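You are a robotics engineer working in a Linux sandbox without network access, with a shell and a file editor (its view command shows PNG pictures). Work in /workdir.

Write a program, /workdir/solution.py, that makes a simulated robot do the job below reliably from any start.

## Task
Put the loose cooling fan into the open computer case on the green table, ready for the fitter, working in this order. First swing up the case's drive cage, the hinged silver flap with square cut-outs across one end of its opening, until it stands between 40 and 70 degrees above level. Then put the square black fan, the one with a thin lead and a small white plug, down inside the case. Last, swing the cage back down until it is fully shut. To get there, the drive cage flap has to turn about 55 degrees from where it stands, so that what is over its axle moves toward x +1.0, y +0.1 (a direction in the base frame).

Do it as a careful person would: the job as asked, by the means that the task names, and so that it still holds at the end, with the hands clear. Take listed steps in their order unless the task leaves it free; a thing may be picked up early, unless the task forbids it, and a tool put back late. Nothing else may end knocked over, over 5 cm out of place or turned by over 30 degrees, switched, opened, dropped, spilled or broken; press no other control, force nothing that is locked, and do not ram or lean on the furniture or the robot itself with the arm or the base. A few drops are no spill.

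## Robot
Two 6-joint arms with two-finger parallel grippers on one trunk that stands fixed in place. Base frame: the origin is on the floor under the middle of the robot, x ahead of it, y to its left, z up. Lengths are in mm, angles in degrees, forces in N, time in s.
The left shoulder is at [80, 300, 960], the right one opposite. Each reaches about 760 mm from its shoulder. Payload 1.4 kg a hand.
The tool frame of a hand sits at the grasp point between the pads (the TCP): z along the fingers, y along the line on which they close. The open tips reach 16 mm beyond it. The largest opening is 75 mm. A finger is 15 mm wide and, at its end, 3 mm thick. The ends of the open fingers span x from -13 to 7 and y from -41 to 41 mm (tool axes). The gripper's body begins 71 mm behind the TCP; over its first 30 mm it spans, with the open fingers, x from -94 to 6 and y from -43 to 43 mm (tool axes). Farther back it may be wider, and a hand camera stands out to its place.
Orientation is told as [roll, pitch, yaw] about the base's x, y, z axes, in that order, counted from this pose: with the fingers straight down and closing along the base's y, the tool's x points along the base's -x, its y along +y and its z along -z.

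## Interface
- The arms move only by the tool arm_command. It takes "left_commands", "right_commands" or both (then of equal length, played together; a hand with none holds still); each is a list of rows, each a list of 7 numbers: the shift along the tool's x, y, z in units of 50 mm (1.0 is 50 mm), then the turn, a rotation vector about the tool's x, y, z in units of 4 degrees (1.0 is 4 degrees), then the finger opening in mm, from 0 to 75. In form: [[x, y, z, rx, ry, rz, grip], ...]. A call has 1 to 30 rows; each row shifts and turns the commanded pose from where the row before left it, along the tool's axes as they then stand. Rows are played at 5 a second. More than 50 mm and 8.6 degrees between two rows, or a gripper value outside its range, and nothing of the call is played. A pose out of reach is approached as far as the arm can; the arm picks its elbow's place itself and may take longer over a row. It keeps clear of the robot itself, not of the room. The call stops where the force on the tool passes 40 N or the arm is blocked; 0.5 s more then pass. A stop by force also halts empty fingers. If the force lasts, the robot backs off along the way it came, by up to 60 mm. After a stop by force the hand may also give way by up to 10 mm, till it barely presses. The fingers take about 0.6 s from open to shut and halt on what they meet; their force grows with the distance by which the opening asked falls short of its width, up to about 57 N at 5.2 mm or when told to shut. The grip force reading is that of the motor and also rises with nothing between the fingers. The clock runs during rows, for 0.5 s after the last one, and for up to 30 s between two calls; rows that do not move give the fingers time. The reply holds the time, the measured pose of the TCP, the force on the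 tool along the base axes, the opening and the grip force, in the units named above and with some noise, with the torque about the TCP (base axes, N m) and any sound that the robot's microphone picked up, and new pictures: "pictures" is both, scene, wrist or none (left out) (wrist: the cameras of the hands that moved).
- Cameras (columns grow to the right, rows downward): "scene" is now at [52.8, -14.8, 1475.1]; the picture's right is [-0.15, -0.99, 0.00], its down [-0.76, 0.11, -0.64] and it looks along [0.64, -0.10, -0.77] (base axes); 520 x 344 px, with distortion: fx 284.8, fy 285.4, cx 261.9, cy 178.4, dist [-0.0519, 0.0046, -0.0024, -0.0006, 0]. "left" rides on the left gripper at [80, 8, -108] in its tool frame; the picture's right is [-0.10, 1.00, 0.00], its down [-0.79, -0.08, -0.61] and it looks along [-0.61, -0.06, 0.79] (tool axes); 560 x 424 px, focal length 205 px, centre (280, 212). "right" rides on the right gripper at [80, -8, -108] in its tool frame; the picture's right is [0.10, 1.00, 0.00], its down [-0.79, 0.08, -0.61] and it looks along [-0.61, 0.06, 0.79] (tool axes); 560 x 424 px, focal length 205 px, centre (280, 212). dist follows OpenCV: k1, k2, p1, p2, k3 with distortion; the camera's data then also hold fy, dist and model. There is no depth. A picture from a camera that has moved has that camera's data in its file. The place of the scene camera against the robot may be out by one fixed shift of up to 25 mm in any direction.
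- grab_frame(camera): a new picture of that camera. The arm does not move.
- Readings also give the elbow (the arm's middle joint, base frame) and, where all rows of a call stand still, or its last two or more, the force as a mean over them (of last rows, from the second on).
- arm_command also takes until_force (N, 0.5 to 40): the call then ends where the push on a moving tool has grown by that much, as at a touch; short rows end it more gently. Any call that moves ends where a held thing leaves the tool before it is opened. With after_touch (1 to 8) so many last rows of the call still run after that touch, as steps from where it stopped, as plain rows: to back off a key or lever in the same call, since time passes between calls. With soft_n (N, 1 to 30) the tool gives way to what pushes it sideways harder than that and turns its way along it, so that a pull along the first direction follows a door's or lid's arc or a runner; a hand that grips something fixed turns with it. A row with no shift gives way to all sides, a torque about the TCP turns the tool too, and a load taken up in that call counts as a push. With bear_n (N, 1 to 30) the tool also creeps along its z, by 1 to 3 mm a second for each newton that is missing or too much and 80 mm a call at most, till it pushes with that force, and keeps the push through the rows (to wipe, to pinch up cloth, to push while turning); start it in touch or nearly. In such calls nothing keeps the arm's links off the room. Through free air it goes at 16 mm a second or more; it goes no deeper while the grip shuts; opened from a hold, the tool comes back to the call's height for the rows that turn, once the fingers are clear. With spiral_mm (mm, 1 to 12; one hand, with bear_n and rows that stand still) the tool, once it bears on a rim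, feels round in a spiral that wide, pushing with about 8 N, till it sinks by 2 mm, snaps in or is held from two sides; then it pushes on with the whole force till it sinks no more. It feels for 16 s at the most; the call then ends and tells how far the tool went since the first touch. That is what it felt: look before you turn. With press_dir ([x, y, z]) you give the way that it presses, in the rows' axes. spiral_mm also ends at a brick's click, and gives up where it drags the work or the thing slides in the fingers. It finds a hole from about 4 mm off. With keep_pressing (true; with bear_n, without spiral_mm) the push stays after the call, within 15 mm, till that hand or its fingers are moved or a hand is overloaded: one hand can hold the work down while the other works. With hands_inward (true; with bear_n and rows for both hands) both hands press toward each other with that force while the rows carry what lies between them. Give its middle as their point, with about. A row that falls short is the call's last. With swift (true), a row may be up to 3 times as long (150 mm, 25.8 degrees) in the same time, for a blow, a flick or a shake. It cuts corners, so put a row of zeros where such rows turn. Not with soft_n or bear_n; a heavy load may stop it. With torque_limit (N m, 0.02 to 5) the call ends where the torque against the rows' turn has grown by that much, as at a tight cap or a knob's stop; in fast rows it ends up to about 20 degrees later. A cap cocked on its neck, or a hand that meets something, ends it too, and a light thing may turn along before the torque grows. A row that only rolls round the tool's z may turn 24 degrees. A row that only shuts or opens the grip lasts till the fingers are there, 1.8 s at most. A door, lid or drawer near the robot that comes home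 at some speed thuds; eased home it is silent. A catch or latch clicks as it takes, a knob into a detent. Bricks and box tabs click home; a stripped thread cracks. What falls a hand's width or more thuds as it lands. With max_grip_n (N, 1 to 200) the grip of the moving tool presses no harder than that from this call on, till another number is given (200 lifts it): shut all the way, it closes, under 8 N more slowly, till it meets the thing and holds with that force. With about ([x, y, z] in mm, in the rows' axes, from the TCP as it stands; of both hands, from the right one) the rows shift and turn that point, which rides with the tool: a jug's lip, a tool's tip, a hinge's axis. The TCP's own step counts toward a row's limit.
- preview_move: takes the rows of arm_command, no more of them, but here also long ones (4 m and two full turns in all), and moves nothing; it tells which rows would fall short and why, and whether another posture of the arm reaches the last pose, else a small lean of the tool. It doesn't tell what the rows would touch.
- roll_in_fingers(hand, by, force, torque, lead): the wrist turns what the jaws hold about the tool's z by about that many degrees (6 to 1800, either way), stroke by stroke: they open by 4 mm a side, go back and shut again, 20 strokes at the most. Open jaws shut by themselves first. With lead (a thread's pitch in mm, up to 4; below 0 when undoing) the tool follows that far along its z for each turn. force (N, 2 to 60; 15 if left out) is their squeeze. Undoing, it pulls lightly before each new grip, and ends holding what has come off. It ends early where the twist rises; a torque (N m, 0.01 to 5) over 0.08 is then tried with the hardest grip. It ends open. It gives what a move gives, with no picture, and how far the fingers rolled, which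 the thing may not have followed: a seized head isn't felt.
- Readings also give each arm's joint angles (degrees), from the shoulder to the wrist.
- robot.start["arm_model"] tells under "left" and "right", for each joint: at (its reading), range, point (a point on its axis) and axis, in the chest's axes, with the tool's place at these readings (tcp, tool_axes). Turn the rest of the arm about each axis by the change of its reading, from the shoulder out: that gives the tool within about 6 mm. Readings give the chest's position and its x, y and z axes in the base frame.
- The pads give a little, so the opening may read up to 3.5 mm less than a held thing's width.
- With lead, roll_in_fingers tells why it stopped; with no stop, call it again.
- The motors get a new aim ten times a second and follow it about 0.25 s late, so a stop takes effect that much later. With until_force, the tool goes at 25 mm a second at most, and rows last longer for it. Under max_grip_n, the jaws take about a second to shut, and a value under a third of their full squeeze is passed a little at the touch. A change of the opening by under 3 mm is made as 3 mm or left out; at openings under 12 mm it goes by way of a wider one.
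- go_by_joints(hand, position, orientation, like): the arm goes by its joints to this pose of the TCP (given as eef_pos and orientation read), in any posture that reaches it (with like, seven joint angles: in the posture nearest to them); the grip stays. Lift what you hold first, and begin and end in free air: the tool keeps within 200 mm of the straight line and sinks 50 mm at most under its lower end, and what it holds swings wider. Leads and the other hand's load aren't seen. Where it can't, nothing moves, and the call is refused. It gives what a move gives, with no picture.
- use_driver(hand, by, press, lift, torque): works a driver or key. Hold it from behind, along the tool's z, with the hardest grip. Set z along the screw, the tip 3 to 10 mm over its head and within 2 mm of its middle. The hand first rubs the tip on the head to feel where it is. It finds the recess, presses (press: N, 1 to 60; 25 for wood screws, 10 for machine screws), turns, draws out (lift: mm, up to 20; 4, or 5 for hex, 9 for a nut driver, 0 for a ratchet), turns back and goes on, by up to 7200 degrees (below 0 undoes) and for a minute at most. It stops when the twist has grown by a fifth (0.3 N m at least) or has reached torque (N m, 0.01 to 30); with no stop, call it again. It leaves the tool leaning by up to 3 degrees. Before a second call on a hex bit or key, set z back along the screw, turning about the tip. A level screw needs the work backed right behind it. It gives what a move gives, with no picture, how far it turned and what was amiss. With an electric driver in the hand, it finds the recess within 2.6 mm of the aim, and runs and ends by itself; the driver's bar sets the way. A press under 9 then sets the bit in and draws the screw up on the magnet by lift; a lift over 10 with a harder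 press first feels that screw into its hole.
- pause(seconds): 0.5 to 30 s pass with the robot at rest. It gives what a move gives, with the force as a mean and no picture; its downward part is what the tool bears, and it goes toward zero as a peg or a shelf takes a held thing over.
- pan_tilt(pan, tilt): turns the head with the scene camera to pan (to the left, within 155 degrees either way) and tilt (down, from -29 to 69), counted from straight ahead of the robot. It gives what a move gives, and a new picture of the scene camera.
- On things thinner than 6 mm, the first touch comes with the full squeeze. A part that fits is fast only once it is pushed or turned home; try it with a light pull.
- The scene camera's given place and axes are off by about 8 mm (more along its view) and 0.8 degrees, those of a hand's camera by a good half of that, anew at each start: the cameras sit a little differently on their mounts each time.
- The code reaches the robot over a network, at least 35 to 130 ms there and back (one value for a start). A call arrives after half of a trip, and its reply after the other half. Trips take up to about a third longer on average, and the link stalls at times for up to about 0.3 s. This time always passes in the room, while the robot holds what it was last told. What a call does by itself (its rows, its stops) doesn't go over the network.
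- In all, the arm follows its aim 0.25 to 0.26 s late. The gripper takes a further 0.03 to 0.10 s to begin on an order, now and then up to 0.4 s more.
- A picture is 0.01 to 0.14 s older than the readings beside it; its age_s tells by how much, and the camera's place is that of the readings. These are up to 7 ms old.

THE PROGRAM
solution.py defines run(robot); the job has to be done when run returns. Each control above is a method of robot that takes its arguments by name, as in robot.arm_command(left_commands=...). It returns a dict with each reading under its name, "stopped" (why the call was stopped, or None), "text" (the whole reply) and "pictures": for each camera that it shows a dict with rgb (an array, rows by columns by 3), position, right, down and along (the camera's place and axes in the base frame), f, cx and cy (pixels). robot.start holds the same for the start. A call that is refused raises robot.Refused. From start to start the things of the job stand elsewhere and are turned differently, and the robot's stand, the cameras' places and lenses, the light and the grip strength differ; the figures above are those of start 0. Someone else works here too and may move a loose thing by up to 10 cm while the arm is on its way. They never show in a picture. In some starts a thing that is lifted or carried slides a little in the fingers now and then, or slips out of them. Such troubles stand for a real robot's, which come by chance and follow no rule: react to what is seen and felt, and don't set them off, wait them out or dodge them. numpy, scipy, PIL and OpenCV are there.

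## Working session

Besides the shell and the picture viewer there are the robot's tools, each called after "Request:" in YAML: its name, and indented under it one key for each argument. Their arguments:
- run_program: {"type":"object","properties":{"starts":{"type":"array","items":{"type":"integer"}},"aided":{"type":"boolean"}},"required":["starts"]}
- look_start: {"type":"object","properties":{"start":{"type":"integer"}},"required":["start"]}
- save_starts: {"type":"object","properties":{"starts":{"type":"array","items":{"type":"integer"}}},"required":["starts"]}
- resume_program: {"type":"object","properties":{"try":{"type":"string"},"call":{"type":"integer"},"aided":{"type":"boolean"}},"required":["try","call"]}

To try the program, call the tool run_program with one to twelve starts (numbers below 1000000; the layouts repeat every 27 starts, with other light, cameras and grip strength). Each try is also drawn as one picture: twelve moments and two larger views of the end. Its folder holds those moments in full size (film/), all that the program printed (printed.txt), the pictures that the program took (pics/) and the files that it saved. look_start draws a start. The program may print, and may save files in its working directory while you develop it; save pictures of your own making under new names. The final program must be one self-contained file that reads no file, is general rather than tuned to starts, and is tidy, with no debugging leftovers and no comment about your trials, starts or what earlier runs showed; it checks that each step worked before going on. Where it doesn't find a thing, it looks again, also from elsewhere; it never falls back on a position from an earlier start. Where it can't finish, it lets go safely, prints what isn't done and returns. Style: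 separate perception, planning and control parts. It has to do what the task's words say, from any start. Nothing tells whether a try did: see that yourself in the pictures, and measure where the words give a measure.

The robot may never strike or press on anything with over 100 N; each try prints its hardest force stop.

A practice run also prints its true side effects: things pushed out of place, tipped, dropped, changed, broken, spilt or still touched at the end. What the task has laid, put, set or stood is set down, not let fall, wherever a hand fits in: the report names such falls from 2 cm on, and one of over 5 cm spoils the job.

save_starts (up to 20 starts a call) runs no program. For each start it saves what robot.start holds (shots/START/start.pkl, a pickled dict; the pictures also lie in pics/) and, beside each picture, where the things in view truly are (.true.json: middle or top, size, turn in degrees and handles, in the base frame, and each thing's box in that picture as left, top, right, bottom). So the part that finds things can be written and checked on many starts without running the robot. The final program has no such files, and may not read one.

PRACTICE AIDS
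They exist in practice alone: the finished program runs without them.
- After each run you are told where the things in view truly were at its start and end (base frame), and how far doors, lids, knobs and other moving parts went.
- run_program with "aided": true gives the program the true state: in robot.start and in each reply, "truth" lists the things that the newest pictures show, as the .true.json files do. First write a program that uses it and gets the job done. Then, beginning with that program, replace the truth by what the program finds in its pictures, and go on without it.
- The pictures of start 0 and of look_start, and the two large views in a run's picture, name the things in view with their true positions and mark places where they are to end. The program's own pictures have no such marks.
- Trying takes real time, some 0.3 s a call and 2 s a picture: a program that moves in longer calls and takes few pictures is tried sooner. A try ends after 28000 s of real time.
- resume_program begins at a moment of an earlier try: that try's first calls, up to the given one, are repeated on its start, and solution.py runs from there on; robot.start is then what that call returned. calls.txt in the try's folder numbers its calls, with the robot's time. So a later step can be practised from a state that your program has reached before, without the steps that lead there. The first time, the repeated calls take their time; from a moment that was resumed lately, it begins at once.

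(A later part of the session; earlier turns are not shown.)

View /workdir/dev/a.png

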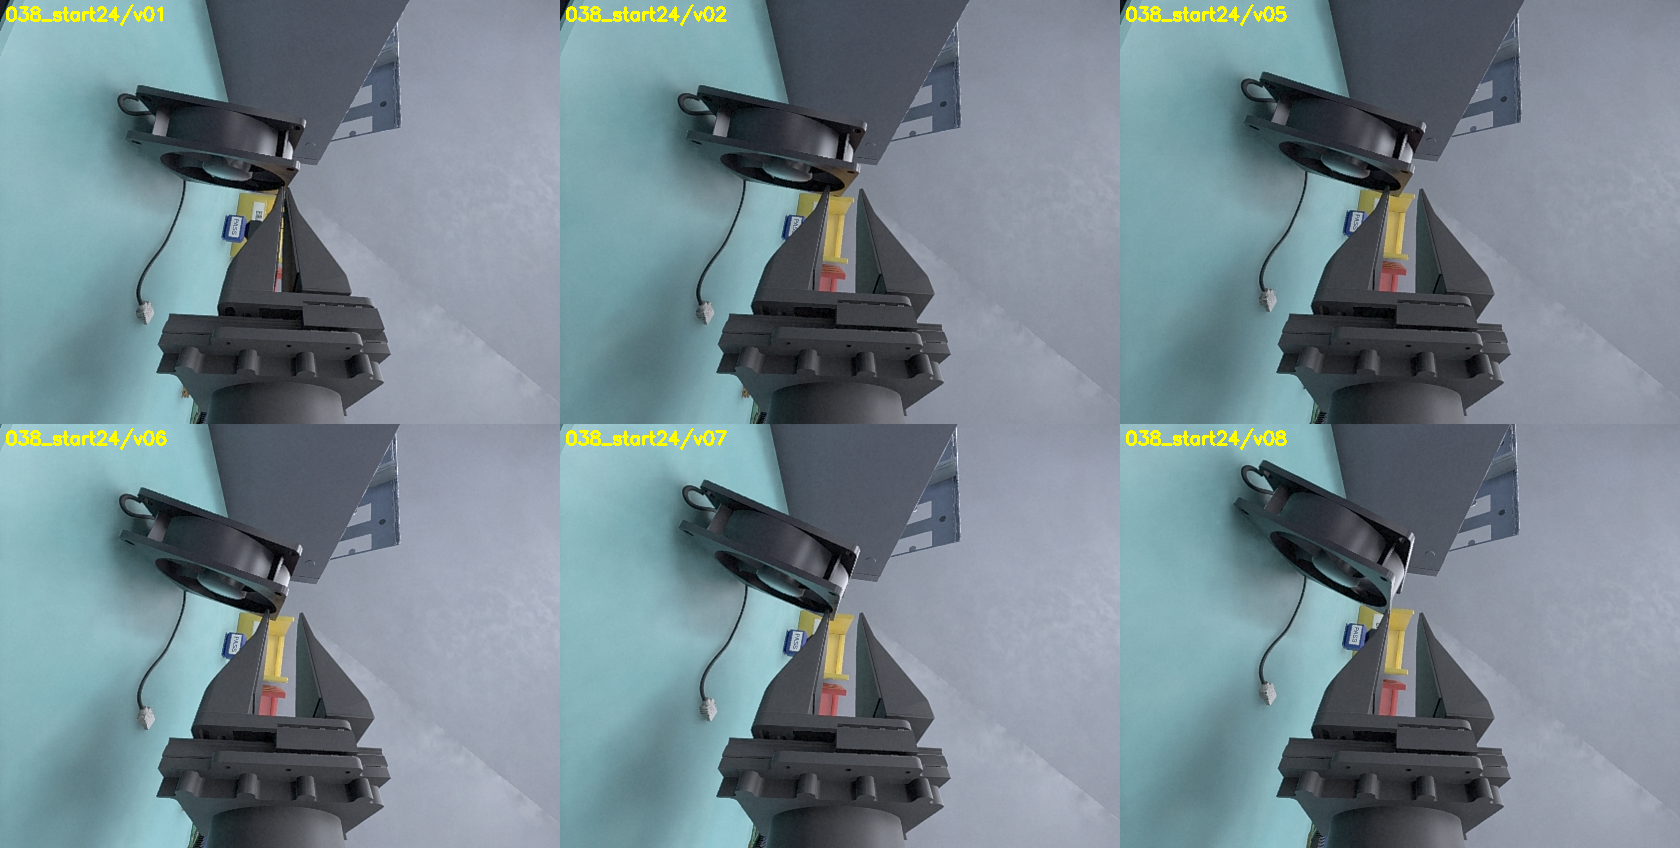

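```bash
cd /workdir/dev; ls; wc -l p*.py dbg.py; cat b.sh
```

```text
a.png
avg.py
b.png
b.sh
ba.pkl
ba.py
base.py
casefit.py
dbg.py
dv.py
e1.py
e10.py
e11.py
e12.py
e13.py
e14.py
e15.py
e16.py
e17.py
e18.py
e19.py
e2.py
e20.py
e21.py
e22.py
e23.py
e24.py
e25.py
e26.py
e27.py
e28.py
e29.py
e3.py
e30.py
e31.py
e32.py
e33.py
e34.py
e35.py
e36.py
e37.py
e38.py
e39.py
e4.py
e40.py
e41.py
e5.py
e6.py
e7.py
e8.py
e9.py
fanfit.py
fanviews.pkl
fin.py
fing.py
fingba.py
geo.py
hand.py
holds.pkl
jt.sh
kin.py
lib.py
log.txt
m0.png
m1.png
m2.png
mk.sh
mock.py
mockpatch.py
mont.py
old
old2
old3
p0.py
p1.py
p2.py
p3.py
p4.py
p5.py
p6.py
p7.py
plot.py
pnp1.py
poses.pkl
ref.pkl
show.py
sm.sh
sweep.py
t1.py
t10.py
t11.py
t12.py
t2.py
t3.py
t4.py
t5.py
t6.py
t7.py
t8.py
t9.py
tab.py
x1.py
x2.py
x3.py
x4.py
x5.py
x6.py
x7.py
x8.py
y0.py
y1.py
zoom.py
  104 p0.py
  134 p1.py
  215 p2.py
  142 p3.py
  108 p4.py
  315 p5.py
  132 p6.py
  355 p7.py
   16 plot.py
   16 pnp1.py
   49 dbg.py
 1586 total
#!/bin/bash
cd /workdir/dev; ./mk.sh p0.py p1.py p2.py p3.py p4.py p5.py p6.py dbg.py p7.py
```

```bash
cd /workdir/dev; cat p7.py
```

```text
class Unfinished(Exception):
    """A step of the job can't be done."""


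PARKED = {"left": tool_pose((280, 470, 1050), 30, 20, 0), "right": tool_pose((350, -450, 1000), -25, 10, 0)}
SURVEY_POSES = [tool_pose((-110, -10, 270), -10, 45, 90), tool_pose((-120, 10, 300), -15, 50, 90)]
HEAD_POSES = [(0, 50), (-20, 47), (20, 47)]
ACROSS_EDGE = (0, 1, 1, 1, 0, 0)


class Job:
    """The steps of the job: the left hand works the flap, the right one moves the fan."""

    def __init__(self, robot):
        self.robot = robot
        self.left, self.right = Hand(robot, "left"), Hand(robot, "right")
        self.case, self.angle, self.floor, self.table = None, 0, None, None
        self.hold, self.trail, self.last_spots, self.misses = None, [], [], 0

    @property
    def solids(self):
        case = [] if self.case is None else case_solids(self.case, self.angle)
        return case + [table_solid(on_table((0, 0)))]

    def park(self, hand):
        hand.set_trim(np.eye(4))
        hand.travel(PARKED[hand.side], self.solids, grip=75)

    def clear_view(self):
        """Raises both hands straight up, out of whatever they are in, and takes them aside."""
        for hand in (self.left, self.right):
            hand.move([shifted(hand.pose, (0, 0, 115))], 20)
            hand.calibrate()
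            self.park(hand)
            hand.calibrate()

    # Finding things

    def overviews(self):
        """Views of the scene camera that show the case, with its pose in them, from one head pose after another."""
        for pan, tilt in HEAD_POSES:
            reply = self.robot.pan_tilt(pan=pan, tilt=tilt)
            view = View(reply["pictures"]["scene"])
            fit = spot_case(view, self.angle)
            if DEBUG: note_scene(reply, view); print('scene', len(_views), round(fit.share, 2), ps(fit.pose))
            if fit.share > GOOD_FIT:
                yield view, upright(fit.pose)

    def find_case(self):
        for _, self.case in self.overviews():
            return
        raise Unfinished("the computer case is not to be seen")

    def sight_case(self, hand, angle, shift):
        """Corrects the case's place and the hand's trim by a look; gives the view, or None if it tells nothing."""
        view = hand.look()
        fit = fit_case(view, self.case, angle, shift)
        if DEBUG: print('  case fit', len(_views), round(fit.share, 2), fit.shown)
        if fit.share < GOOD_FIT or fit.shown < 70:
            return None
        self.case = hand.align(fit.pose, self.case)
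        view.pose = hand.pose @ hand.mount
        if DEBUG: print('     trim', rotation_vector(hand.arm.trim).round(1), ps(self.case))
        return view

    def survey(self):
        """Takes the case's place, the flap's angle and a picture of the case's floor with the left hand's camera."""
        for pose in SURVEY_POSES * 2:
            self.left.set_trim(np.eye(4))
            self.left.travel(self.case @ pose, self.solids, grip=0)
            view = self.sight_case(self.left, None, 18)
            if view:
                angle, share = measure_flap(view, self.case)
                if DEBUG: print('flap', angle, round(share, 2), 'true', flap_now(self.left))
                if share > 0.55:
                    self.angle, self.floor = angle, floor_picture(view, self.case)
                    return
            self.park(self.left)
            self.find_case()
        raise Unfinished("the drive cage can't be made out")

    def find_fan(self):
        """The fan's pose on the table, spotted from above and then looked at closely; None if it isn't there."""
        hand = self.right
        for overview, case in self.overviews():
            overview.pose = self.case @ inverse(case) @ overview.pose
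            overview.cover(carry(self.case, box_corners(CASE_BOX)), 1)
            self.table = TableMap(overview, self.case[2, 3] + FAN_MIDDLE[2])
            spots = self.last_spots + self.table.dark_spots(hand.arm.root, 720)
            for spot, aside in itertools.product(spots, (0, -90)):
                pose, cost = plan_peek(hand.arm, shifted(spot, (0, aside, 0)), self.solids)
                if cost < UNFIT and hand.travel(pose, self.solids):
                    view = hand.look()
                    view.cover(carry(self.case, box_corners(CASE_BOX)), 1)
                    fan = confirm_fan(view, spot)
                    if DEBUG: print('  ', fan_truth(hand))
                    if fan is not None:
                        return fan
            self.park(hand)
        return None

    # Working the flap

    def drive(self, stroke, style, goal, leash, stride):
        """Leads the left hand along the flap's arc, a few degrees at a time, to the goal or till it is held."""
        hand, holds = self.left, 0
        sense = np.sign(goal - stroke.angle_at(self.case, hand.pose))
        for _ in range(45):
            angle = stroke.angle_at(self.case, hand.pose)
            if DEBUG: print('   drive', round(angle, 1), ps(inverse(hand.pose) @ hand.aim))
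            if sense * (goal - angle) < 2 or holds > 2:
                return
            ahead = stroke.poses(self.case, style, angle + np.clip(goal - angle, -5, 5))
            if not hand.follow(ahead, stride, leash, ACROSS_EDGE):
                holds += 1 if hand.reply["stopped"] else 3

    def lift_flap(self):
        """Slips a finger under the flap's edge and swings it up."""
        hand, entry = self.left, self.angle - 17
        style = LIFTING.plan(hand.arm, self.case, (entry, self.angle, 30, OPEN_ANGLE + 5))

        def before_edge(distance):
            return LIFTING.poses(self.case, style, entry)[0] @ frame((0, 0, -distance))

        hand.travel(before_edge(60), self.solids, grip=LIFTING.opening)
        if not self.sight_case(hand, self.angle, 6):
            return
        if hand.follow([before_edge(d) for d in (45, 45, 32, 22, 12, 0)], 8, 35, ACROSS_EDGE):
            self.drive(LIFTING, style, OPEN_ANGLE, leash=75, stride=6)
            self.angle = max(self.angle, LIFTING.angle_at(self.case, hand.pose))
        hand.draw_back(60, 0)

    def lower_flap(self, goal):
        """Draws the flap down to about the goal; to shut it, it is eased home and pressed."""
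        hand = self.left
        style = LOWERING.plan(hand.arm, self.case, np.linspace(goal, self.angle + 8, 4))
        over = shifted(LOWERING.poses(self.case, style, self.angle)[0], (0, 0, 30))
        hand.travel(over @ frame((0, 0, -65)), self.solids, grip=LOWERING.opening)
        if hand.follow([over @ frame((0, 0, -d)) for d in (55, 25, 0)], 12, 45, ACROSS_EDGE):
            if self.angle > 15:
                self.drive(LOWERING, style, max(goal + 6, 15), leash=75, stride=6)
            if goal == 0:
                self.drive(LOWERING, style, -20, leash=32, stride=0.5)
        hand.draw_back(25, 40)

    def set_flap(self, goal, tolerance):
        """Turns the flap until it is seen to stand at the goal."""
        self.survey()
        for _ in range(5):
            if abs(self.angle - goal) > tolerance:
                if self.angle < goal:
                    self.lift_flap()
                else:
                    self.lower_flap(goal)
                self.survey()
        self.park(self.left)
        if abs(self.angle - goal) > tolerance:
            raise Unfinished(f"the drive cage stands at {self.angle:.0f} degrees instead of {goal}")

    # Moving the fan

    def sight_fan(self, fan, shift, turn):
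        """The fan's pose by a look near where it is expected; None if it isn't there."""
        fit = fit_fan(self.right.look(), fan, shift, turn)
        if DEBUG: print('  fan fit', len(_views), round(fit.share, 2), fit.shown, ps(fit.pose), ps(inverse(fan) @ fit.pose), fan_truth(self.right))
        return fit.pose if fit.share > 0.5 and fit.shown > 60 else None

    def pinch_fan(self, fan, tool):
        """Closes in on the lying fan by sight and pinches its wall; false if it has gone or isn't held."""
        hand = self.right
        hand.travel(shifted(fan @ tool, (0, 0, 50)), self.solids, grip=40)
        for height, shift in ((40, 8), (20, 4)):
            hand.settle(shifted(fan @ tool, (0, 0, height)))
            fan = self.sight_fan(fan, shift, 2.5)
            if fan is None:
                return False
        hand.wait(3, grip=PINCH_OPENING)
        hand.follow([shifted(fan @ tool, (0, 0, height)) for height in (15, 11, 8, 5)], 10)
        hand.follow([shifted(fan @ tool, (0, 0, -6))] * 2, 3)
        hand.wait(5, grip=0)
        if DEBUG: print('pinched', hand.opening, (hand.pose - fan @ tool)[:3, 3].round(1), (hand.aim - hand.pose)[:3, 3].round(1))
        return hand.opening > 0.5

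    def stand_fan_up(self, fan, grasp):
        """Rolls the lying fan up on edge just over the table and lets it go; its pose if it stands, else None."""
        hand = self.right
        plan = plan_standing(hand.arm, upright(fan), grasp, self.solids, self.table.room_around(fan), self.misses)
        if plan is None:
            raise Unfinished("the fan lies where the hand can't take it")
        wall, tool, steps = plan
        rolled = False
        if self.pinch_fan(fan @ turn_z(wall), tool):
            tool = inverse(upright(fan) @ turn_z(wall)) @ hand.pose
            rolled = hand.move([shifted(step @ tool, (0, 0, 5)) for step in steps], 14) and hand.opening > 0.5
            if DEBUG: print('   roll', hand.reply['clock'], (hand.pose - steps[-1] @ tool)[:3, 3].round(1), hand.opening, fan_truth(hand))
            self.sink_fan(steps[-1] @ tool if rolled else hand.pose)
        self.misses += not rolled
        hand.release(PINCH_OPENING)
        fan = hand.pose @ inverse(tool)
        hand.follow(way_off_pinch(fan)[:, 0] @ hand.pose, 12)
        return fan if rolled and is_standing(fan) else None

    def sink_fan(self, hover):
        """Lowers the pinched fan from the tool's hovering pose till it touches the table."""
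        hand = self.right
        for depth in range(8, HOVER + 17, 5):
            goal = shifted(hover, (0, 0, -depth))
            if hand.opening < 0.5 or not hand.follow([goal], 6) or hand.pose[2, 3] - goal[2, 3] > 3.5:
                if DEBUG: print('   sunk', hand.reply['clock'], depth, (hand.pose - goal)[:3, 3].round(1), (hand.aim - hand.pose)[:3, 3].round(1), hand.opening, fan_truth(hand))
                return

    def holds_fan(self):
        return self.right.grasp is not None and self.right.opening > 15

    def take_fan(self, fan, holds):
        """Looks at the standing fan from the side and clasps it; false if it has gone or isn't held."""
        hand = self.right
        pose, face, fan = plan_side_look(hand.arm, fan, holds[0].grasp, self.solids)
        hand.travel(pose, self.solids + [(fan, FAN_BOX)], grip=75)
        seen = self.sight_fan(face, 12, 5)
        if seen is None:
            return False
        fan = seen @ inverse(face) @ fan
        self.hold = choose_hold(hand.arm, fan, holds, self.solids)
        if self.hold is None:
            raise Unfinished("the fan stands where the hand can't take it")
        grasp = self.hold.grasp
        hand.move([shifted(hand.aim, (0, 0, 30))], 15)
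        if hand.follow(way_to_clasp(fan @ grasp), 15) and hand.settle(fan @ grasp, within=3):
            hand.wait(3, grip=CLASP_OPENING)
            hand.wait(5, grip=0)
            if DEBUG: print('clasped', hand.opening, ps(inverse(fan @ grasp) @ hand.pose)); hand.look()
            hand.grasp, self.trail = grasp, [hand.pose]
        return self.holds_fan()

    def carry_fan(self, way, stride, leash=45):
        """Follows the way as long as the fan is held and nothing holds the hand back."""
        for pose in way:
            free = self.right.follow([pose], stride, leash)
            if DEBUG: note_carry(self, pose, free)
            if not (free and self.holds_fan()):
                return False
            self.trail.append(pose)
        return True

    def bring_fan(self):
        """Lifts the fan till its lead hangs clear of the rim and takes it over the case; false if it fails."""
        hand = self.right
        up, cost = way_off_table(hand.arm, self.case, self.angle, hand.pose, hand.grasp)
        if DEBUG: print('way up', round(cost))
        if cost >= 3 * UNFIT:
            return False
        if not self.carry_fan(up[1:-1:2] + up[-1:], 10):
            return False
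        down, cost = way_in(hand.arm, self.case, self.angle, self.hold, CARRY_HEIGHT)
        if DEBUG: print('way in', round(cost))
        across = way_across(hand.arm, hand.pose, down[0], loaded_balls(hand.grasp), self.solids)
        return cost < 3 * UNFIT and self.carry_fan(across[2:-1:3] + across[-1:], 12) and hand.wait(10)

    def lower_fan(self):
        """Lowers the fan, by sight while it is over the rim, till it touches down; false if it doesn't get there."""
        hand, sighted, way = self.right, False, []
        for height in range(CARRY_HEIGHT, RIM_HEIGHT + 60, -60):
            if not self.carry_fan(way[1:4], 8):
                return False
            sighted = bool(self.sight_case(hand, self.angle, 12)) or sighted
            way, cost = way_in(hand.arm, self.case, self.angle, self.hold, height)
            if DEBUG: print('way in', height, round(cost), held_truth(self), 'to', fan_middle(self.case, way[-1], hand.grasp).round())
            if cost >= 3 * UNFIT:
                return False
        return sighted and self.touch_down(way)

    def touch_down(self, way):
        """Takes the fan down the way and on till it stands; if held up, tries again a little farther out or in."""
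        hand = self.right
        planned = way[-1][2, 3]
        way, outward = way + [shifted(way[-1], (0, 0, -25))], unit(way[-1][:3, 2] * (1, 1, 0))
        for aside, first in ((0, 0), (10, -5), (-10, -5), (0, -5)):
            steps = [shifted(pose, aside * outward) for pose in way[first:]]
            self.carry_fan(steps[:1] + halved(steps), 5, leash=35)
            short = hand.pose[2, 3] - planned
            if DEBUG: hand.look(); print('down', aside, round(short), held_truth(self))
            if short < 12 or not self.holds_fan():
                break
            hand.relax()
        return short < 30

    def let_go(self, arrived):
        """Sets a held fan down, back on the table unless it has arrived, and takes the hand away."""
        hand = self.right
        while self.trail and self.holds_fan() and not arrived:
            hand.follow([self.trail.pop()], 10)
        hand.release(CLASP_OPENING)
        hand.grasp = None
        self.last_spots = [] if self.case is None or in_case(self.case, hand.pose, 0) else [on_table(hand.pose[:3, 3])]
        while self.trail and in_case(self.case, hand.pose):
            if self.trail[-1][2, 3] > hand.pose[2, 3]:
                hand.follow(self.trail[-1:], 10)
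            self.trail.pop()
        self.trail = []
        hand.draw_back(40, 30)
        if DEBUG: hand.look(); print('out', fan_truth(hand))
        self.park(hand)

    # The steps

    def open_cage(self):
        self.clear_view()
        self.find_case()
        self.set_flap(OPEN_ANGLE, tolerance=10)

    def put_fan_in(self):
        """Fetches the fan, again if it is lost, until it is seen in the case."""
        empty, holds = self.floor, plan_holds(self.right.arm, self.case, self.angle)
        if not holds:
            raise Unfinished("the hand can't reach into the case")
        for _ in range(12):
            found = fan = self.find_fan()
            if found is not None:
                if not is_standing(fan):
                    fan = self.stand_fan_up(fan, holds[0].grasp)
                taken = fan is not None and self.take_fan(fan, holds)
                self.let_go(arrived=taken and self.bring_fan() and self.lower_fan())
                if not taken:
                    continue
            self.set_flap(OPEN_ANGLE, tolerance=12)
            if fan_has_come(empty, self.floor):
                return
            if found is None:
                raise Unfinished("the fan is to be seen neither on the table nor in the case")
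        raise Unfinished("the fan did not get into the case")

    def shut_cage(self):
        self.set_flap(0, tolerance=1)

    def give_up(self):
        """Sets down what is held and takes both hands out of the way."""
        self.left.aim, self.right.aim = self.left.pose, self.right.pose
        self.let_go(arrived=False)
        self.left.draw_back(40, 30)
        self.park(self.left)


def run(robot):
    job = Job(robot)
    steps = [("swing the drive cage up", job.open_cage),
             ("put the fan into the case", job.put_fan_in),
             ("shut the drive cage", job.shut_cage)]
    for number, (_, step) in enumerate(steps):
        try:
            step()
        except (Unfinished, robot.Refused) as problem:
            print(f"Not done: {'; '.join(name for name, _ in steps[number:])}. Reason: {problem}.")
            job.give_up()
            return
```

```bash
cd /workdir/dev; cat p6.py; cat p5.py
```

```text
# ----------------------------------------------------------------------------------------------
# Control
# ----------------------------------------------------------------------------------------------

class Hand:
    """Moves one hand by absolute poses and keeps its latest readings.

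    pose is where the tool is, aim where it is told to be, and grasp its pose in the frame of a fan that it holds.
    """

    def __init__(self, robot, side):
        self.robot, self.side = robot, side
        self.arm = Kinematics(robot.start, side)
        self.read(robot.start)
        self.aim, self.grip, self.grasp = self.pose, 75.0, None
        self.stated_mount = inverse(self.pose) @ View.stated_pose(robot.start["pictures"][side])
        self.mount, self.mount_share = self.stated_mount, 0.55

    def read(self, reply):
        self.reply = reply
        roll, pitch, yaw = reply[self.side + "_orientation"]
        turned = turn_z(yaw) @ turn_y(pitch) @ turn_x(roll) @ FINGERS_DOWN
        self.pose = frame(reply[self.side + "_eef_pos"]) @ turned @ self.arm.trim
        self.opening = reply[self.side + "_gripper_width"]

    def set_trim(self, trim):
        change = inverse(self.arm.trim) @ trim
        self.arm.trim, self.pose, self.aim = trim, self.pose @ change, self.aim @ change

    def align(self, seen, known):
        """Trims the readings so that a thing seen is turned as it is known to be; gives its pose then."""
        thing = inverse(self.pose) @ seen
        self.set_trim(self.arm.trim @ frame(turn=rotation_vector(inverse(self.pose) @ known @ inverse(thing))))
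        return self.pose @ thing

    def play(self, rows, **options):
        """Plays rows in as many calls as needed; false if the robot stopped them or fell short."""
        for first in range(0, len(rows), 30):
            commands = {self.side + "_commands": [[float(x) for x in row] for row in rows[first:first + 30]]}
            self.read(self.robot.arm_command(**commands, **options))
            if DEBUG: note_reply(self)
            if self.reply["stopped"] or "out of reach" in self.reply["text"]:
                if DEBUG: print('STOPPED', self.side, self.reply["stopped"], self.reply[self.side + '_force'])
                self.aim = self.pose
                if not self.reply["stopped"]:
                    self.anchor()
                return False
        return True

    def anchor(self):
        """Makes the measured pose the commanded one, which isn't known after a row that fell short."""
        names = "eef_pos", "orientation", "joint angles"
        position, orientation, joints = (list(self.reply[f"{self.side}_{name}"]) for name in names)
        with contextlib.suppress(self.robot.Refused):
            self.read(self.robot.go_by_joints(hand=self.side, position=position, orientation=orientation, like=joints))
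        if DEBUG: print('anchored', self.reply['clock'], ps(inverse(self.aim) @ self.pose))

    def move(self, way, stride=35, grip=None, **options):
        """Leads the commanded pose through the poses of the way, stride mm a row at the most."""
        self.grip = self.grip if grip is None else grip
        rows = []
        for goal in way:
            start = self.aim
            distance, angle = gap(start, goal)
            count = int(max(distance / stride, angle / min(8, 0.4 * stride))) + 1
            for i in range(count):
                pose = blend(start, goal, (i + 1) / count)
                step = self.arm.trim @ inverse(self.aim) @ pose @ inverse(self.arm.trim)
                rows.append([*step[:3, 3] / 50, *rotation_vector(step) / 4, self.grip])
                self.aim = pose
        return self.play(rows, **options)

    def wait(self, rows=1, grip=None, **options):
        self.grip = self.grip if grip is None else grip
        return self.play([[0] * 6 + [self.grip]] * rows, **options)

    def follow(self, way, stride, leash=45, gains=(1, 1, 1, 1, 1, 1)):
        """Goes from pose to pose, making up for the tool's trailing; false if something holds it back.

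        The gains tell how much of the trailing is made up for, along and about the tool's axes.
        """
        for goal in way:
            lag = inverse(self.pose) @ self.aim
            lead = frame(lag[:3, 3] * gains[:3], rotation_vector(lag) * gains[3:])
            if not self.move([goal @ lead], stride) or gap(self.pose, self.aim)[0] > leash:
                return False
        return True

    def settle(self, goal, within=1.5, stride=15):
        """Corrects the command until the readings are at the goal; false if something holds it back."""
        for _ in range(4):
            if max(gap(self.pose, goal)) > within and not self.follow([goal], stride):
                return False
        return True

    def travel(self, goal, solids, grip=None):
        """Takes the empty hand through free air to the goal; false if it was stopped."""
        return self.move(way_across(self.arm, self.aim, goal, hand_balls(75), solids), grip=grip)

    def relax(self):
        """Stops pressing."""
        self.move([self.pose], 15)

    def release(self, opening):
        self.relax()
        self.wait(5, grip=opening)

    def draw_back(self, back, up):
        """Stops pressing, then goes back along the fingers and upward."""
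        self.move([self.pose, shifted(self.pose @ frame((0, 0, -back)), (0, 0, up))], 15)

    def look(self):
        """A view from the hand's camera with the hand and a held fan masked."""
        self.wait(pictures="wrist")
        view = View(self.reply["pictures"][self.side], self.pose @ self.mount)
        for hull in hand_hulls(self.opening):
            view.cover(carry(self.pose, hull))
        if self.grasp is not None:
            view.cover(carry(self.pose @ inverse(self.grasp), box_corners(FAN_BOX)), 8)
        if DEBUG: note_view(self, view)
        return view

    def calibrate(self):
        """Finds how the camera sits on the hand from the fingers' outline, unless that is known well."""
        if self.mount_share < 0.85:
            self.wait(pictures="wrist")
            fit = fit_fingers(View(self.reply["pictures"][self.side], self.stated_mount), self.opening)
            if DEBUG: print('calib', self.side, round(fit.share, 2), fit.pose[:3, 3].round(1))
            if fit.share > self.mount_share:
                self.mount, self.mount_share = inverse(fit.pose) @ self.stated_mount, fit.share




UNFIT = 1000
OPEN_ANGLE = 55
CARRY_HEIGHT = RIM_HEIGHT + LEAD_HANG


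def case_solids(case, angle=None):
    """The case with its parts and, if an angle is given, its flap lifted by that much."""
    flap = [] if angle is None else [(case @ flap_pose(angle), box) for box in FLAP_BOXES]
    return [(case, box) for box in CASE_WALLS + CASE_PARTS] + flap


def table_solid(pose):
    """The table under a thing that stands on it."""
    return upright(pose), (-900, 900, -900, 900, -60, 0)


def strain(arm, poses, held, solids, room=25):
    """A cost for poses near a joint limit or a solid; UNFIT or more where they can't be taken."""
    slack = arm.slack(arm.joints(poses))
    costs = np.maximum(10 - slack, 0) ** 2 / 10 + np.where(slack < 1, 3 * UNFIT, 0)
    free = slack > -10
    distances = clearances(arm.balls(poses[free], held), solids)
    costs[free] += (20 * np.maximum(1 - distances / room, 0) ** 2).sum(axis=0) + UNFIT * (distances.min(axis=0) < 4)
    return costs


def optimise(cost_of, low, high, count=6000):
    """The values within the bounds that cost least, and their cost; cost_of takes rows of values."""
    chance = np.random.default_rng(0)
    low, high = np.array(low, float), np.array(high, float)
    values = chance.uniform(low, high, (count, len(low)))
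    for spread in (0.1, 0.06, 0.03, 0.015):
        best = values[np.argsort(cost_of(values))[:20]]
        varied = chance.normal(np.repeat(best, count // 80, axis=0), spread * (high - low))
        values = np.vstack([best, np.clip(varied, low, high)])
    costs = cost_of(values)
    return values[costs.argmin()], costs.min()


def way_across(arm, start, goal, held, solids):
    """A way through free air, arched as much as the solids call for."""
    ways = {arch: arm.sweep(start, goal, arch) for arch in (0, 6, 12, 20, 30)}
    return ways[min(ways, key=lambda arch: strain(arm, np.array(ways[arch]), held, solids, 50).mean() + arch / 10)]


def plan_peek(arm, spot, solids):
    """A tool pose from which the hand's camera sees a spot on the table well, and its cost."""
    bearing = np.degrees(np.arctan2(*(spot[:3, 3] - arm.root)[1::-1]))
    liked, leeway = np.array([30, 0, 120, 0, 15]), np.array([15, 25, 25, 15, 20])

    def poses_at(values):
        turned = tool_poses(spot[:3, 3], bearing + values[:, 3], values[:, 4], 0)
        return turned @ frames(-values[:, :3], (0, 0, 0))

    def cost_of(values):
        habit = (((values - liked) / leeway) ** 2).sum(axis=1)
        return habit + strain(arm, poses_at(values), hand_balls(75), solids, room=60)

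    values, cost = optimise(cost_of, (0, -60, 100, -40, 0), (70, 60, 220, 40, 70), count=2000)
    return poses_at(values[None])[0], cost


@dataclass
class Stroke:
    """A way to work the flap: the tool's touch point stays at a contact point (x, z) of the flap's section.

    Its style is the place along the edge, within span, the tool's heading, and its tilt when shut and when open.
    """
    opening: float
    touch: tuple
    contact: tuple
    span: tuple

    def poses(self, case, styles, angle):
        along, heading, low, high = np.atleast_2d(styles).T
        points = np.column_stack(np.broadcast_arrays(self.contact[0], along, self.contact[1]))
        tilt = low + (high - low) * np.clip(angle / OPEN_ANGLE, 0, 1)
        return case @ tool_poses(carry(flap_pose(angle), points), heading, tilt, 90) @ frame(-np.array(self.touch))

    def angle_at(self, case, tool):
        """The flap's angle at which its contact point would lie by the tool's touch point."""
        x, _, z = carry(inverse(case @ HINGE) @ tool, self.touch)
        return np.degrees(np.arctan2(z, -x) - np.arctan2(self.contact[1] - HINGE[2, 3], HINGE[0, 3] - self.contact[0]))

    def plan(self, arm, case, angles):
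        """The style that suits the arm best at these angles."""
        balls, solids = hand_balls(self.opening), case_solids(case)

        def cost_of(styles):
            habit = (((styles - (np.mean(self.span), 0, 60, 68)) / (np.ptp(self.span) / 2, 10, 6, 8)) ** 2).sum(axis=1)
            return habit + sum(strain(arm, self.poses(case, styles, angle), balls, solids) for angle in angles)

        return optimise(cost_of, (self.span[0], -30, 48, 50), (self.span[1], 30, 72, 90), count=2000)[0]


# The lower of the open fingers goes in between the tray's walls; shut fingers lie over the edge.
LIFTING = Stroke(opening=64, touch=(0, -32, 16), contact=(42, 153), span=(24, 38))
LOWERING = Stroke(opening=0, touch=(0, -7, -9), contact=(22, 158), span=(-90, 55))


# The fan is wider than the hand opens. A shallow pinch on its wall stands it on edge; then its faces can be clasped.
PINCH_OPENING, CLASP_OPENING = 20, 45
HOVER = 20


def pinch(flip, lean):
    """The tool's pose in the fan's frame for pinching the top of the wall at -y, leaning along that wall."""
    pose = FINGERS_DOWN @ turn_z(flip) @ turn_y(-lean)
    tips = carry(pose, FINGERTIP)
    lowest = tips[tips[:, 2].argmin()]
    middle = tips.mean(axis=0) + min(1, lean / 20) * (lowest - tips.mean(axis=0))
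    return shifted(pose, (-middle[0], -FAN_WALL, ROTOR_TOP - lowest[2]))


def clasp(along, lean):
    """The tool's pose in the standing fan's frame for holding it by its faces at a place along its upper edge."""
    return inverse(STANDING) @ tool_pose((along, 0, 71), 0, lean, 0)


def way_to_clasp(goal):
    """The tool's poses from well over a standing fan down to the clasp."""
    return [shifted(goal @ frame((0, 0, -back)), (0, 0, up)) for back, up in ((45, 30), (45, 10), (22, 0), (0, 0))]


def loaded_balls(grasp):
    """The balls of the hand and of the fan that it holds."""
    fan = np.column_stack([carry(inverse(grasp), FAN_BALLS[:, :3]), FAN_BALLS[:, 3]])
    return np.vstack([hand_balls(CLASP_OPENING), fan])


def plan_placement(arm, case, angle, grasp, yaw, count=12000):
    """The tool's pose that stands the fan beside the cooler at about this yaw, upright and low, and its cost."""
    held, solids = loaded_balls(grasp), case_solids(case, angle)

    def fans_at(values):
        places, turns = values[:, :3] + (0, 0, BOARD_HEIGHT), values[:, 3:]
        fans = frames((0, 0, 0), turns * (0, 0, 1)) @ frames((0, 0, 0), turns * (1, 1, 0)) @ STANDING
        places[:, 2] -= ((box_corners(FAN_BOX) - FAN_MIDDLE) @ fans[:, 2, :3].T).min(axis=0)
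        fans[:, :3, 3] = places - fans[:, :3, :3] @ FAN_MIDDLE
        return case @ fans

    def cost_of(values):
        amiss = 2.5 * values[:, 2] + ((values[:, 3:5] / (1.5, 4)) ** 2).sum(axis=1)
        return strain(arm, fans_at(values) @ grasp, held, solids) + amiss

    values, cost = optimise(cost_of, (-130, -130, 0, -8, -25, yaw - 25), (-55, -95, 18, 8, 25, yaw + 25), count)
    return fans_at(values[None])[0] @ grasp, cost


@dataclass
class Hold:
    """A clasp with which the fan can be stood into the case, the fan's yaw in there, and the cost."""
    grasp: np.ndarray
    yaw: float
    cost: float


def plan_holds(arm, case, angle):
    """All holds that will do, the best first."""
    holds = []
    for along, lean, yaw in itertools.product((-25, 0, 25), range(20, 57, 6), (0, 90)):
        _, cost = plan_placement(arm, case, angle, clasp(along, lean), yaw, 4000)
        if cost < UNFIT:
            holds.append(Hold(clasp(along, lean), yaw, cost + abs(along) / 3 + yaw / 20))
            if DEBUG: holds[-1].name = along, lean, yaw
    if DEBUG: print('holds', len(holds), *[f"{h.name}:{round(h.cost)}" for h in sorted(holds, key=lambda hold: hold.cost)[:3]])
    return sorted(holds, key=lambda hold: hold.cost)


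def choose_hold(arm, fan, holds, solids):
    """Of the holds, the one that suits the standing fan best; None if none will do."""
    ways = [np.array(way_to_clasp(fan @ hold.grasp)) for hold in holds]
    costs = [hold.cost + strain(arm, way, hand_balls(75), solids).max() for way, hold in zip(ways, holds)]
    if DEBUG: print('hold', holds[np.argmin(costs)].name, np.round(costs[:6]))
    return holds[np.argmin(costs)] if min(costs) < UNFIT else None


def rolling(fan, goals, roll):
    """Step by step, the lying fan's poses as it hovers to each goal (x, y, yaw) and rolls up by the angle."""
    start = np.array([*fan[:2, 3], yaw_of(fan)])
    moves = goals - start
    moves[:, 2] = (moves[:, 2] + 180) % 360 - 180
    steps = [(start + share * moves, on_edge(share * roll)) for share in np.linspace(0, 1, 6)]
    return np.array([table_poses(places, fan[2, 3] + HOVER) @ rolled for places, rolled in steps])


def table_poses(places, height):
    """Level poses at this height for rows of x, y and yaw."""
    return frames(places * (1, 1, 0) + (0, 0, height), places * (0, 0, 1))


def way_off_pinch(fans):
    """For the pinched fan's poses, the shifts that take the fingers out of its face and up."""
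    faces = np.reshape(fans, (-1, 4, 4))[:, :3, 2] * (1, 1, 0)
    return np.array([frames(out * faces + (0, 0, up), (0, 0, 0)) for out, up in ((12, 3), (28, 8), (35, 40))])


def plan_standing(arm, fan, grasp, solids, room, misses):
    """The wall to pinch, the pinch, and the fan's poses as it is stood up for the grasp; None if there is no way.

    Where the fan lies too badly for that, the plan only moves it to a place from which it can be stood up.
    The more pinches have missed, the more readily another one than the best is chosen.
    """
    bearing = np.degrees(np.arctan2(*(fan[:3, 3] - arm.root)[1::-1]))
    offsets = lattice(range(-120, 21, 20), range(-100, 41, 20), range(-36, 37, 12))
    goals, held = offsets + (*fan[:2, 3], bearing), hand_balls(CLASP_OPENING)
    afterward = way_to_clasp(shifted(STANDING @ grasp, (15, 0, 5)))[::3] + [turn_z(180) @ pinch(180, 35)]
    habit = ((offsets / (50, 50, 15)) ** 2).sum(axis=1) + np.maximum(80 - room(goals[:, :2]), 0) ** 2 / 10
    habit += sum(strain(arm, table_poses(goals, fan[2, 3]) @ pose, held, solids) for pose in afterward)
    least, plan, chance = UNFIT, None, np.random.default_rng(misses)
    for wall, flip, lean in itertools.product(range(0, 360, 90), (0, 180), range(5, 56, 10)):
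        turned, tool = fan @ turn_z(wall), pinch(flip, lean)
        shifts = frames([(0, 0, 0), (0, 0, 50), (12, 0, 30)], (0, 0, 0))
        taking = strain(arm, shifts @ turned @ tool, held, solids).sum() + chance.uniform(0, 20 * misses)
        for roll, extra in ((90, 0), (0, 60)):
            if taking + extra < least:
                steps = rolling(turned, goals + (0, 0, flip), roll)
                poses = [step @ tool for step in steps] + [way_off_pinch(steps[-1])[-1] @ steps[-1] @ tool]
                costs = habit + taking + extra + (lean / 10) ** 2
                costs += sum(strain(arm, pose, held, solids, room=35) for pose in poses)
                if costs.min() < least:
                    least, plan = costs.min(), (wall, tool, steps[:, costs.argmin()])
                    if DEBUG: note = wall, flip, lean, roll, offsets[costs.argmin()], arm.joints(poses[-2])[costs.argmin()].round(), arm.joints(shifts @ turned @ tool)[:, 2].round()
    if DEBUG: print('standing', round(least), *(note if plan else ()))
    return plan


def plan_side_look(arm, fan, grasp, solids):
    """The tool's pose beside the grasp from which the camera sees a face of the standing fan.

    Also gives the fan's pose with that face as its top, and its pose with x pointing away from the arm.
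    """
    faces = np.array([fan, fan @ TURNED_OVER])
    fan = faces[np.argmax(faces[:, :2, 0] @ (fan[:3, 3] - arm.root)[:2])]
    poses = np.array([shifted(fan @ grasp @ frame((0, 0, -45)), 85 * face[:3, 2]) for face in faces])
    best = np.argmin(strain(arm, poses, hand_balls(75), solids) + (0, 200))
    return poses[best], faces[best], fan


def way_up(arm, start, grasp, solids, rise, wish):
    """A clear way on which the fan rises from the tool's start pose, and its cost.

    On each level the fan may step aside and the hand may tip outward; wish gives a cost for the fan's places.
    """
    steps, tips = np.arange(-90, 91, 15), np.arange(0, 76, 5)
    shape = len(steps), len(steps), len(tips)
    grid = lattice(steps, steps, tips)
    middle = carry(start @ inverse(grasp), FAN_MIDDLE)
    outward = unit(np.cross(middle - arm.root, (0, 0, 1)))
    level_poses = frames(middle + grid * (1, 1, 0), np.outer(grid[:, 2], outward)) @ shifted(start, -middle)
    levels = np.linspace(0, rise, round(rise / 20) + 1)
    totals = [np.where(grid.any(axis=1), np.inf, 0).reshape(shape)]
    sidestep = -0.3 * np.abs(np.mgrid[-1:2, -1:2, -1:2]).sum(axis=0)
    for level in levels[1:]:
        total = ndimage.grey_erosion(totals[-1], structure=sidestep, mode="constant", cval=np.inf).ravel()
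        open_cells = total < total.min() + UNFIT
        poses = frame((0, 0, level)) @ level_poses[open_cells]
        total[open_cells] += strain(arm, poses, loaded_balls(grasp), solids, room=30)
        total[~open_cells] = np.inf
        total += wish(middle + grid * (1, 1, 0) + (0, 0, level))
        totals.append(total.reshape(shape))
    cells = [np.array(np.unravel_index(totals[-1].argmin(), shape))]
    for total in totals[-2::-1]:
        near = np.clip(cells[-1] + lattice(*[(0, -1, 1)] * 3).astype(int), 0, np.array(shape) - 1)
        cells.append(near[np.argmin(total[tuple(near.T)] + 0.3 * np.abs(near - cells[-1]).sum(axis=1))])
    poses = level_poses[np.ravel_multi_index(np.transpose(cells[::-1]), shape)]
    return [shifted(pose, (0, 0, level)) for pose, level in zip(poses, levels)], totals[-1].min()


def fan_middle(case, tool, grasp):
    """The middle of the held fan in the case's frame."""
    return carry(inverse(case) @ tool @ inverse(grasp), FAN_MIDDLE)


def in_case(case, tool, margin=30):
    """Whether the tool is within the case or close to it."""
    place = carry(inverse(case), tool[:3, 3])
    return np.all(place + margin > CASE_BOX[0::2]) and np.all(place - margin < CASE_BOX[1::2])


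def way_off_table(arm, case, angle, tool, grasp):
    """The tool's way up beside the case, away from the table's edge and from the flap, and its cost."""

    def wish(places):
        x, _, z = carry(inverse(case), places).T
        return (z > 100) * (x + 70) ** 2 / 800

    solids = case_solids(case, angle) + [table_solid(tool @ inverse(grasp))]
    return way_up(arm, tool, grasp, solids, CARRY_HEIGHT - fan_middle(case, tool, grasp)[2], wish)


def way_in(arm, case, angle, hold, height):
    """The tool's way from where the fan is at this height over the table down to the board, and its cost.

    The fan keeps well within the rim till the plug has sunk below it, then moves beside the cooler.
    """
    placement, _ = plan_placement(arm, case, angle, hold.grasp, hold.yaw)

    def wish(places):
        x, y, z = carry(inverse(case), places).T
        lane = np.interp(z, (RIM_HEIGHT + 100, RIM_HEIGHT + 160), (-95, -65))
        return (z > RIM_HEIGHT + 50) * (np.maximum(np.abs(x + 55) - 20, 0) ** 2 + (y - lane) ** 2) / 200

    rise = height - fan_middle(case, placement, hold.grasp)[2]
    way, cost = way_up(arm, placement, hold.grasp, case_solids(case, angle), rise, wish)
    return way[::-1], cost


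def halved(way):
    """The way with a pose added halfway between any two."""
    return [blend(first, second, share) for first, second in zip(way, way[1:]) for share in (0.5, 1)]
```

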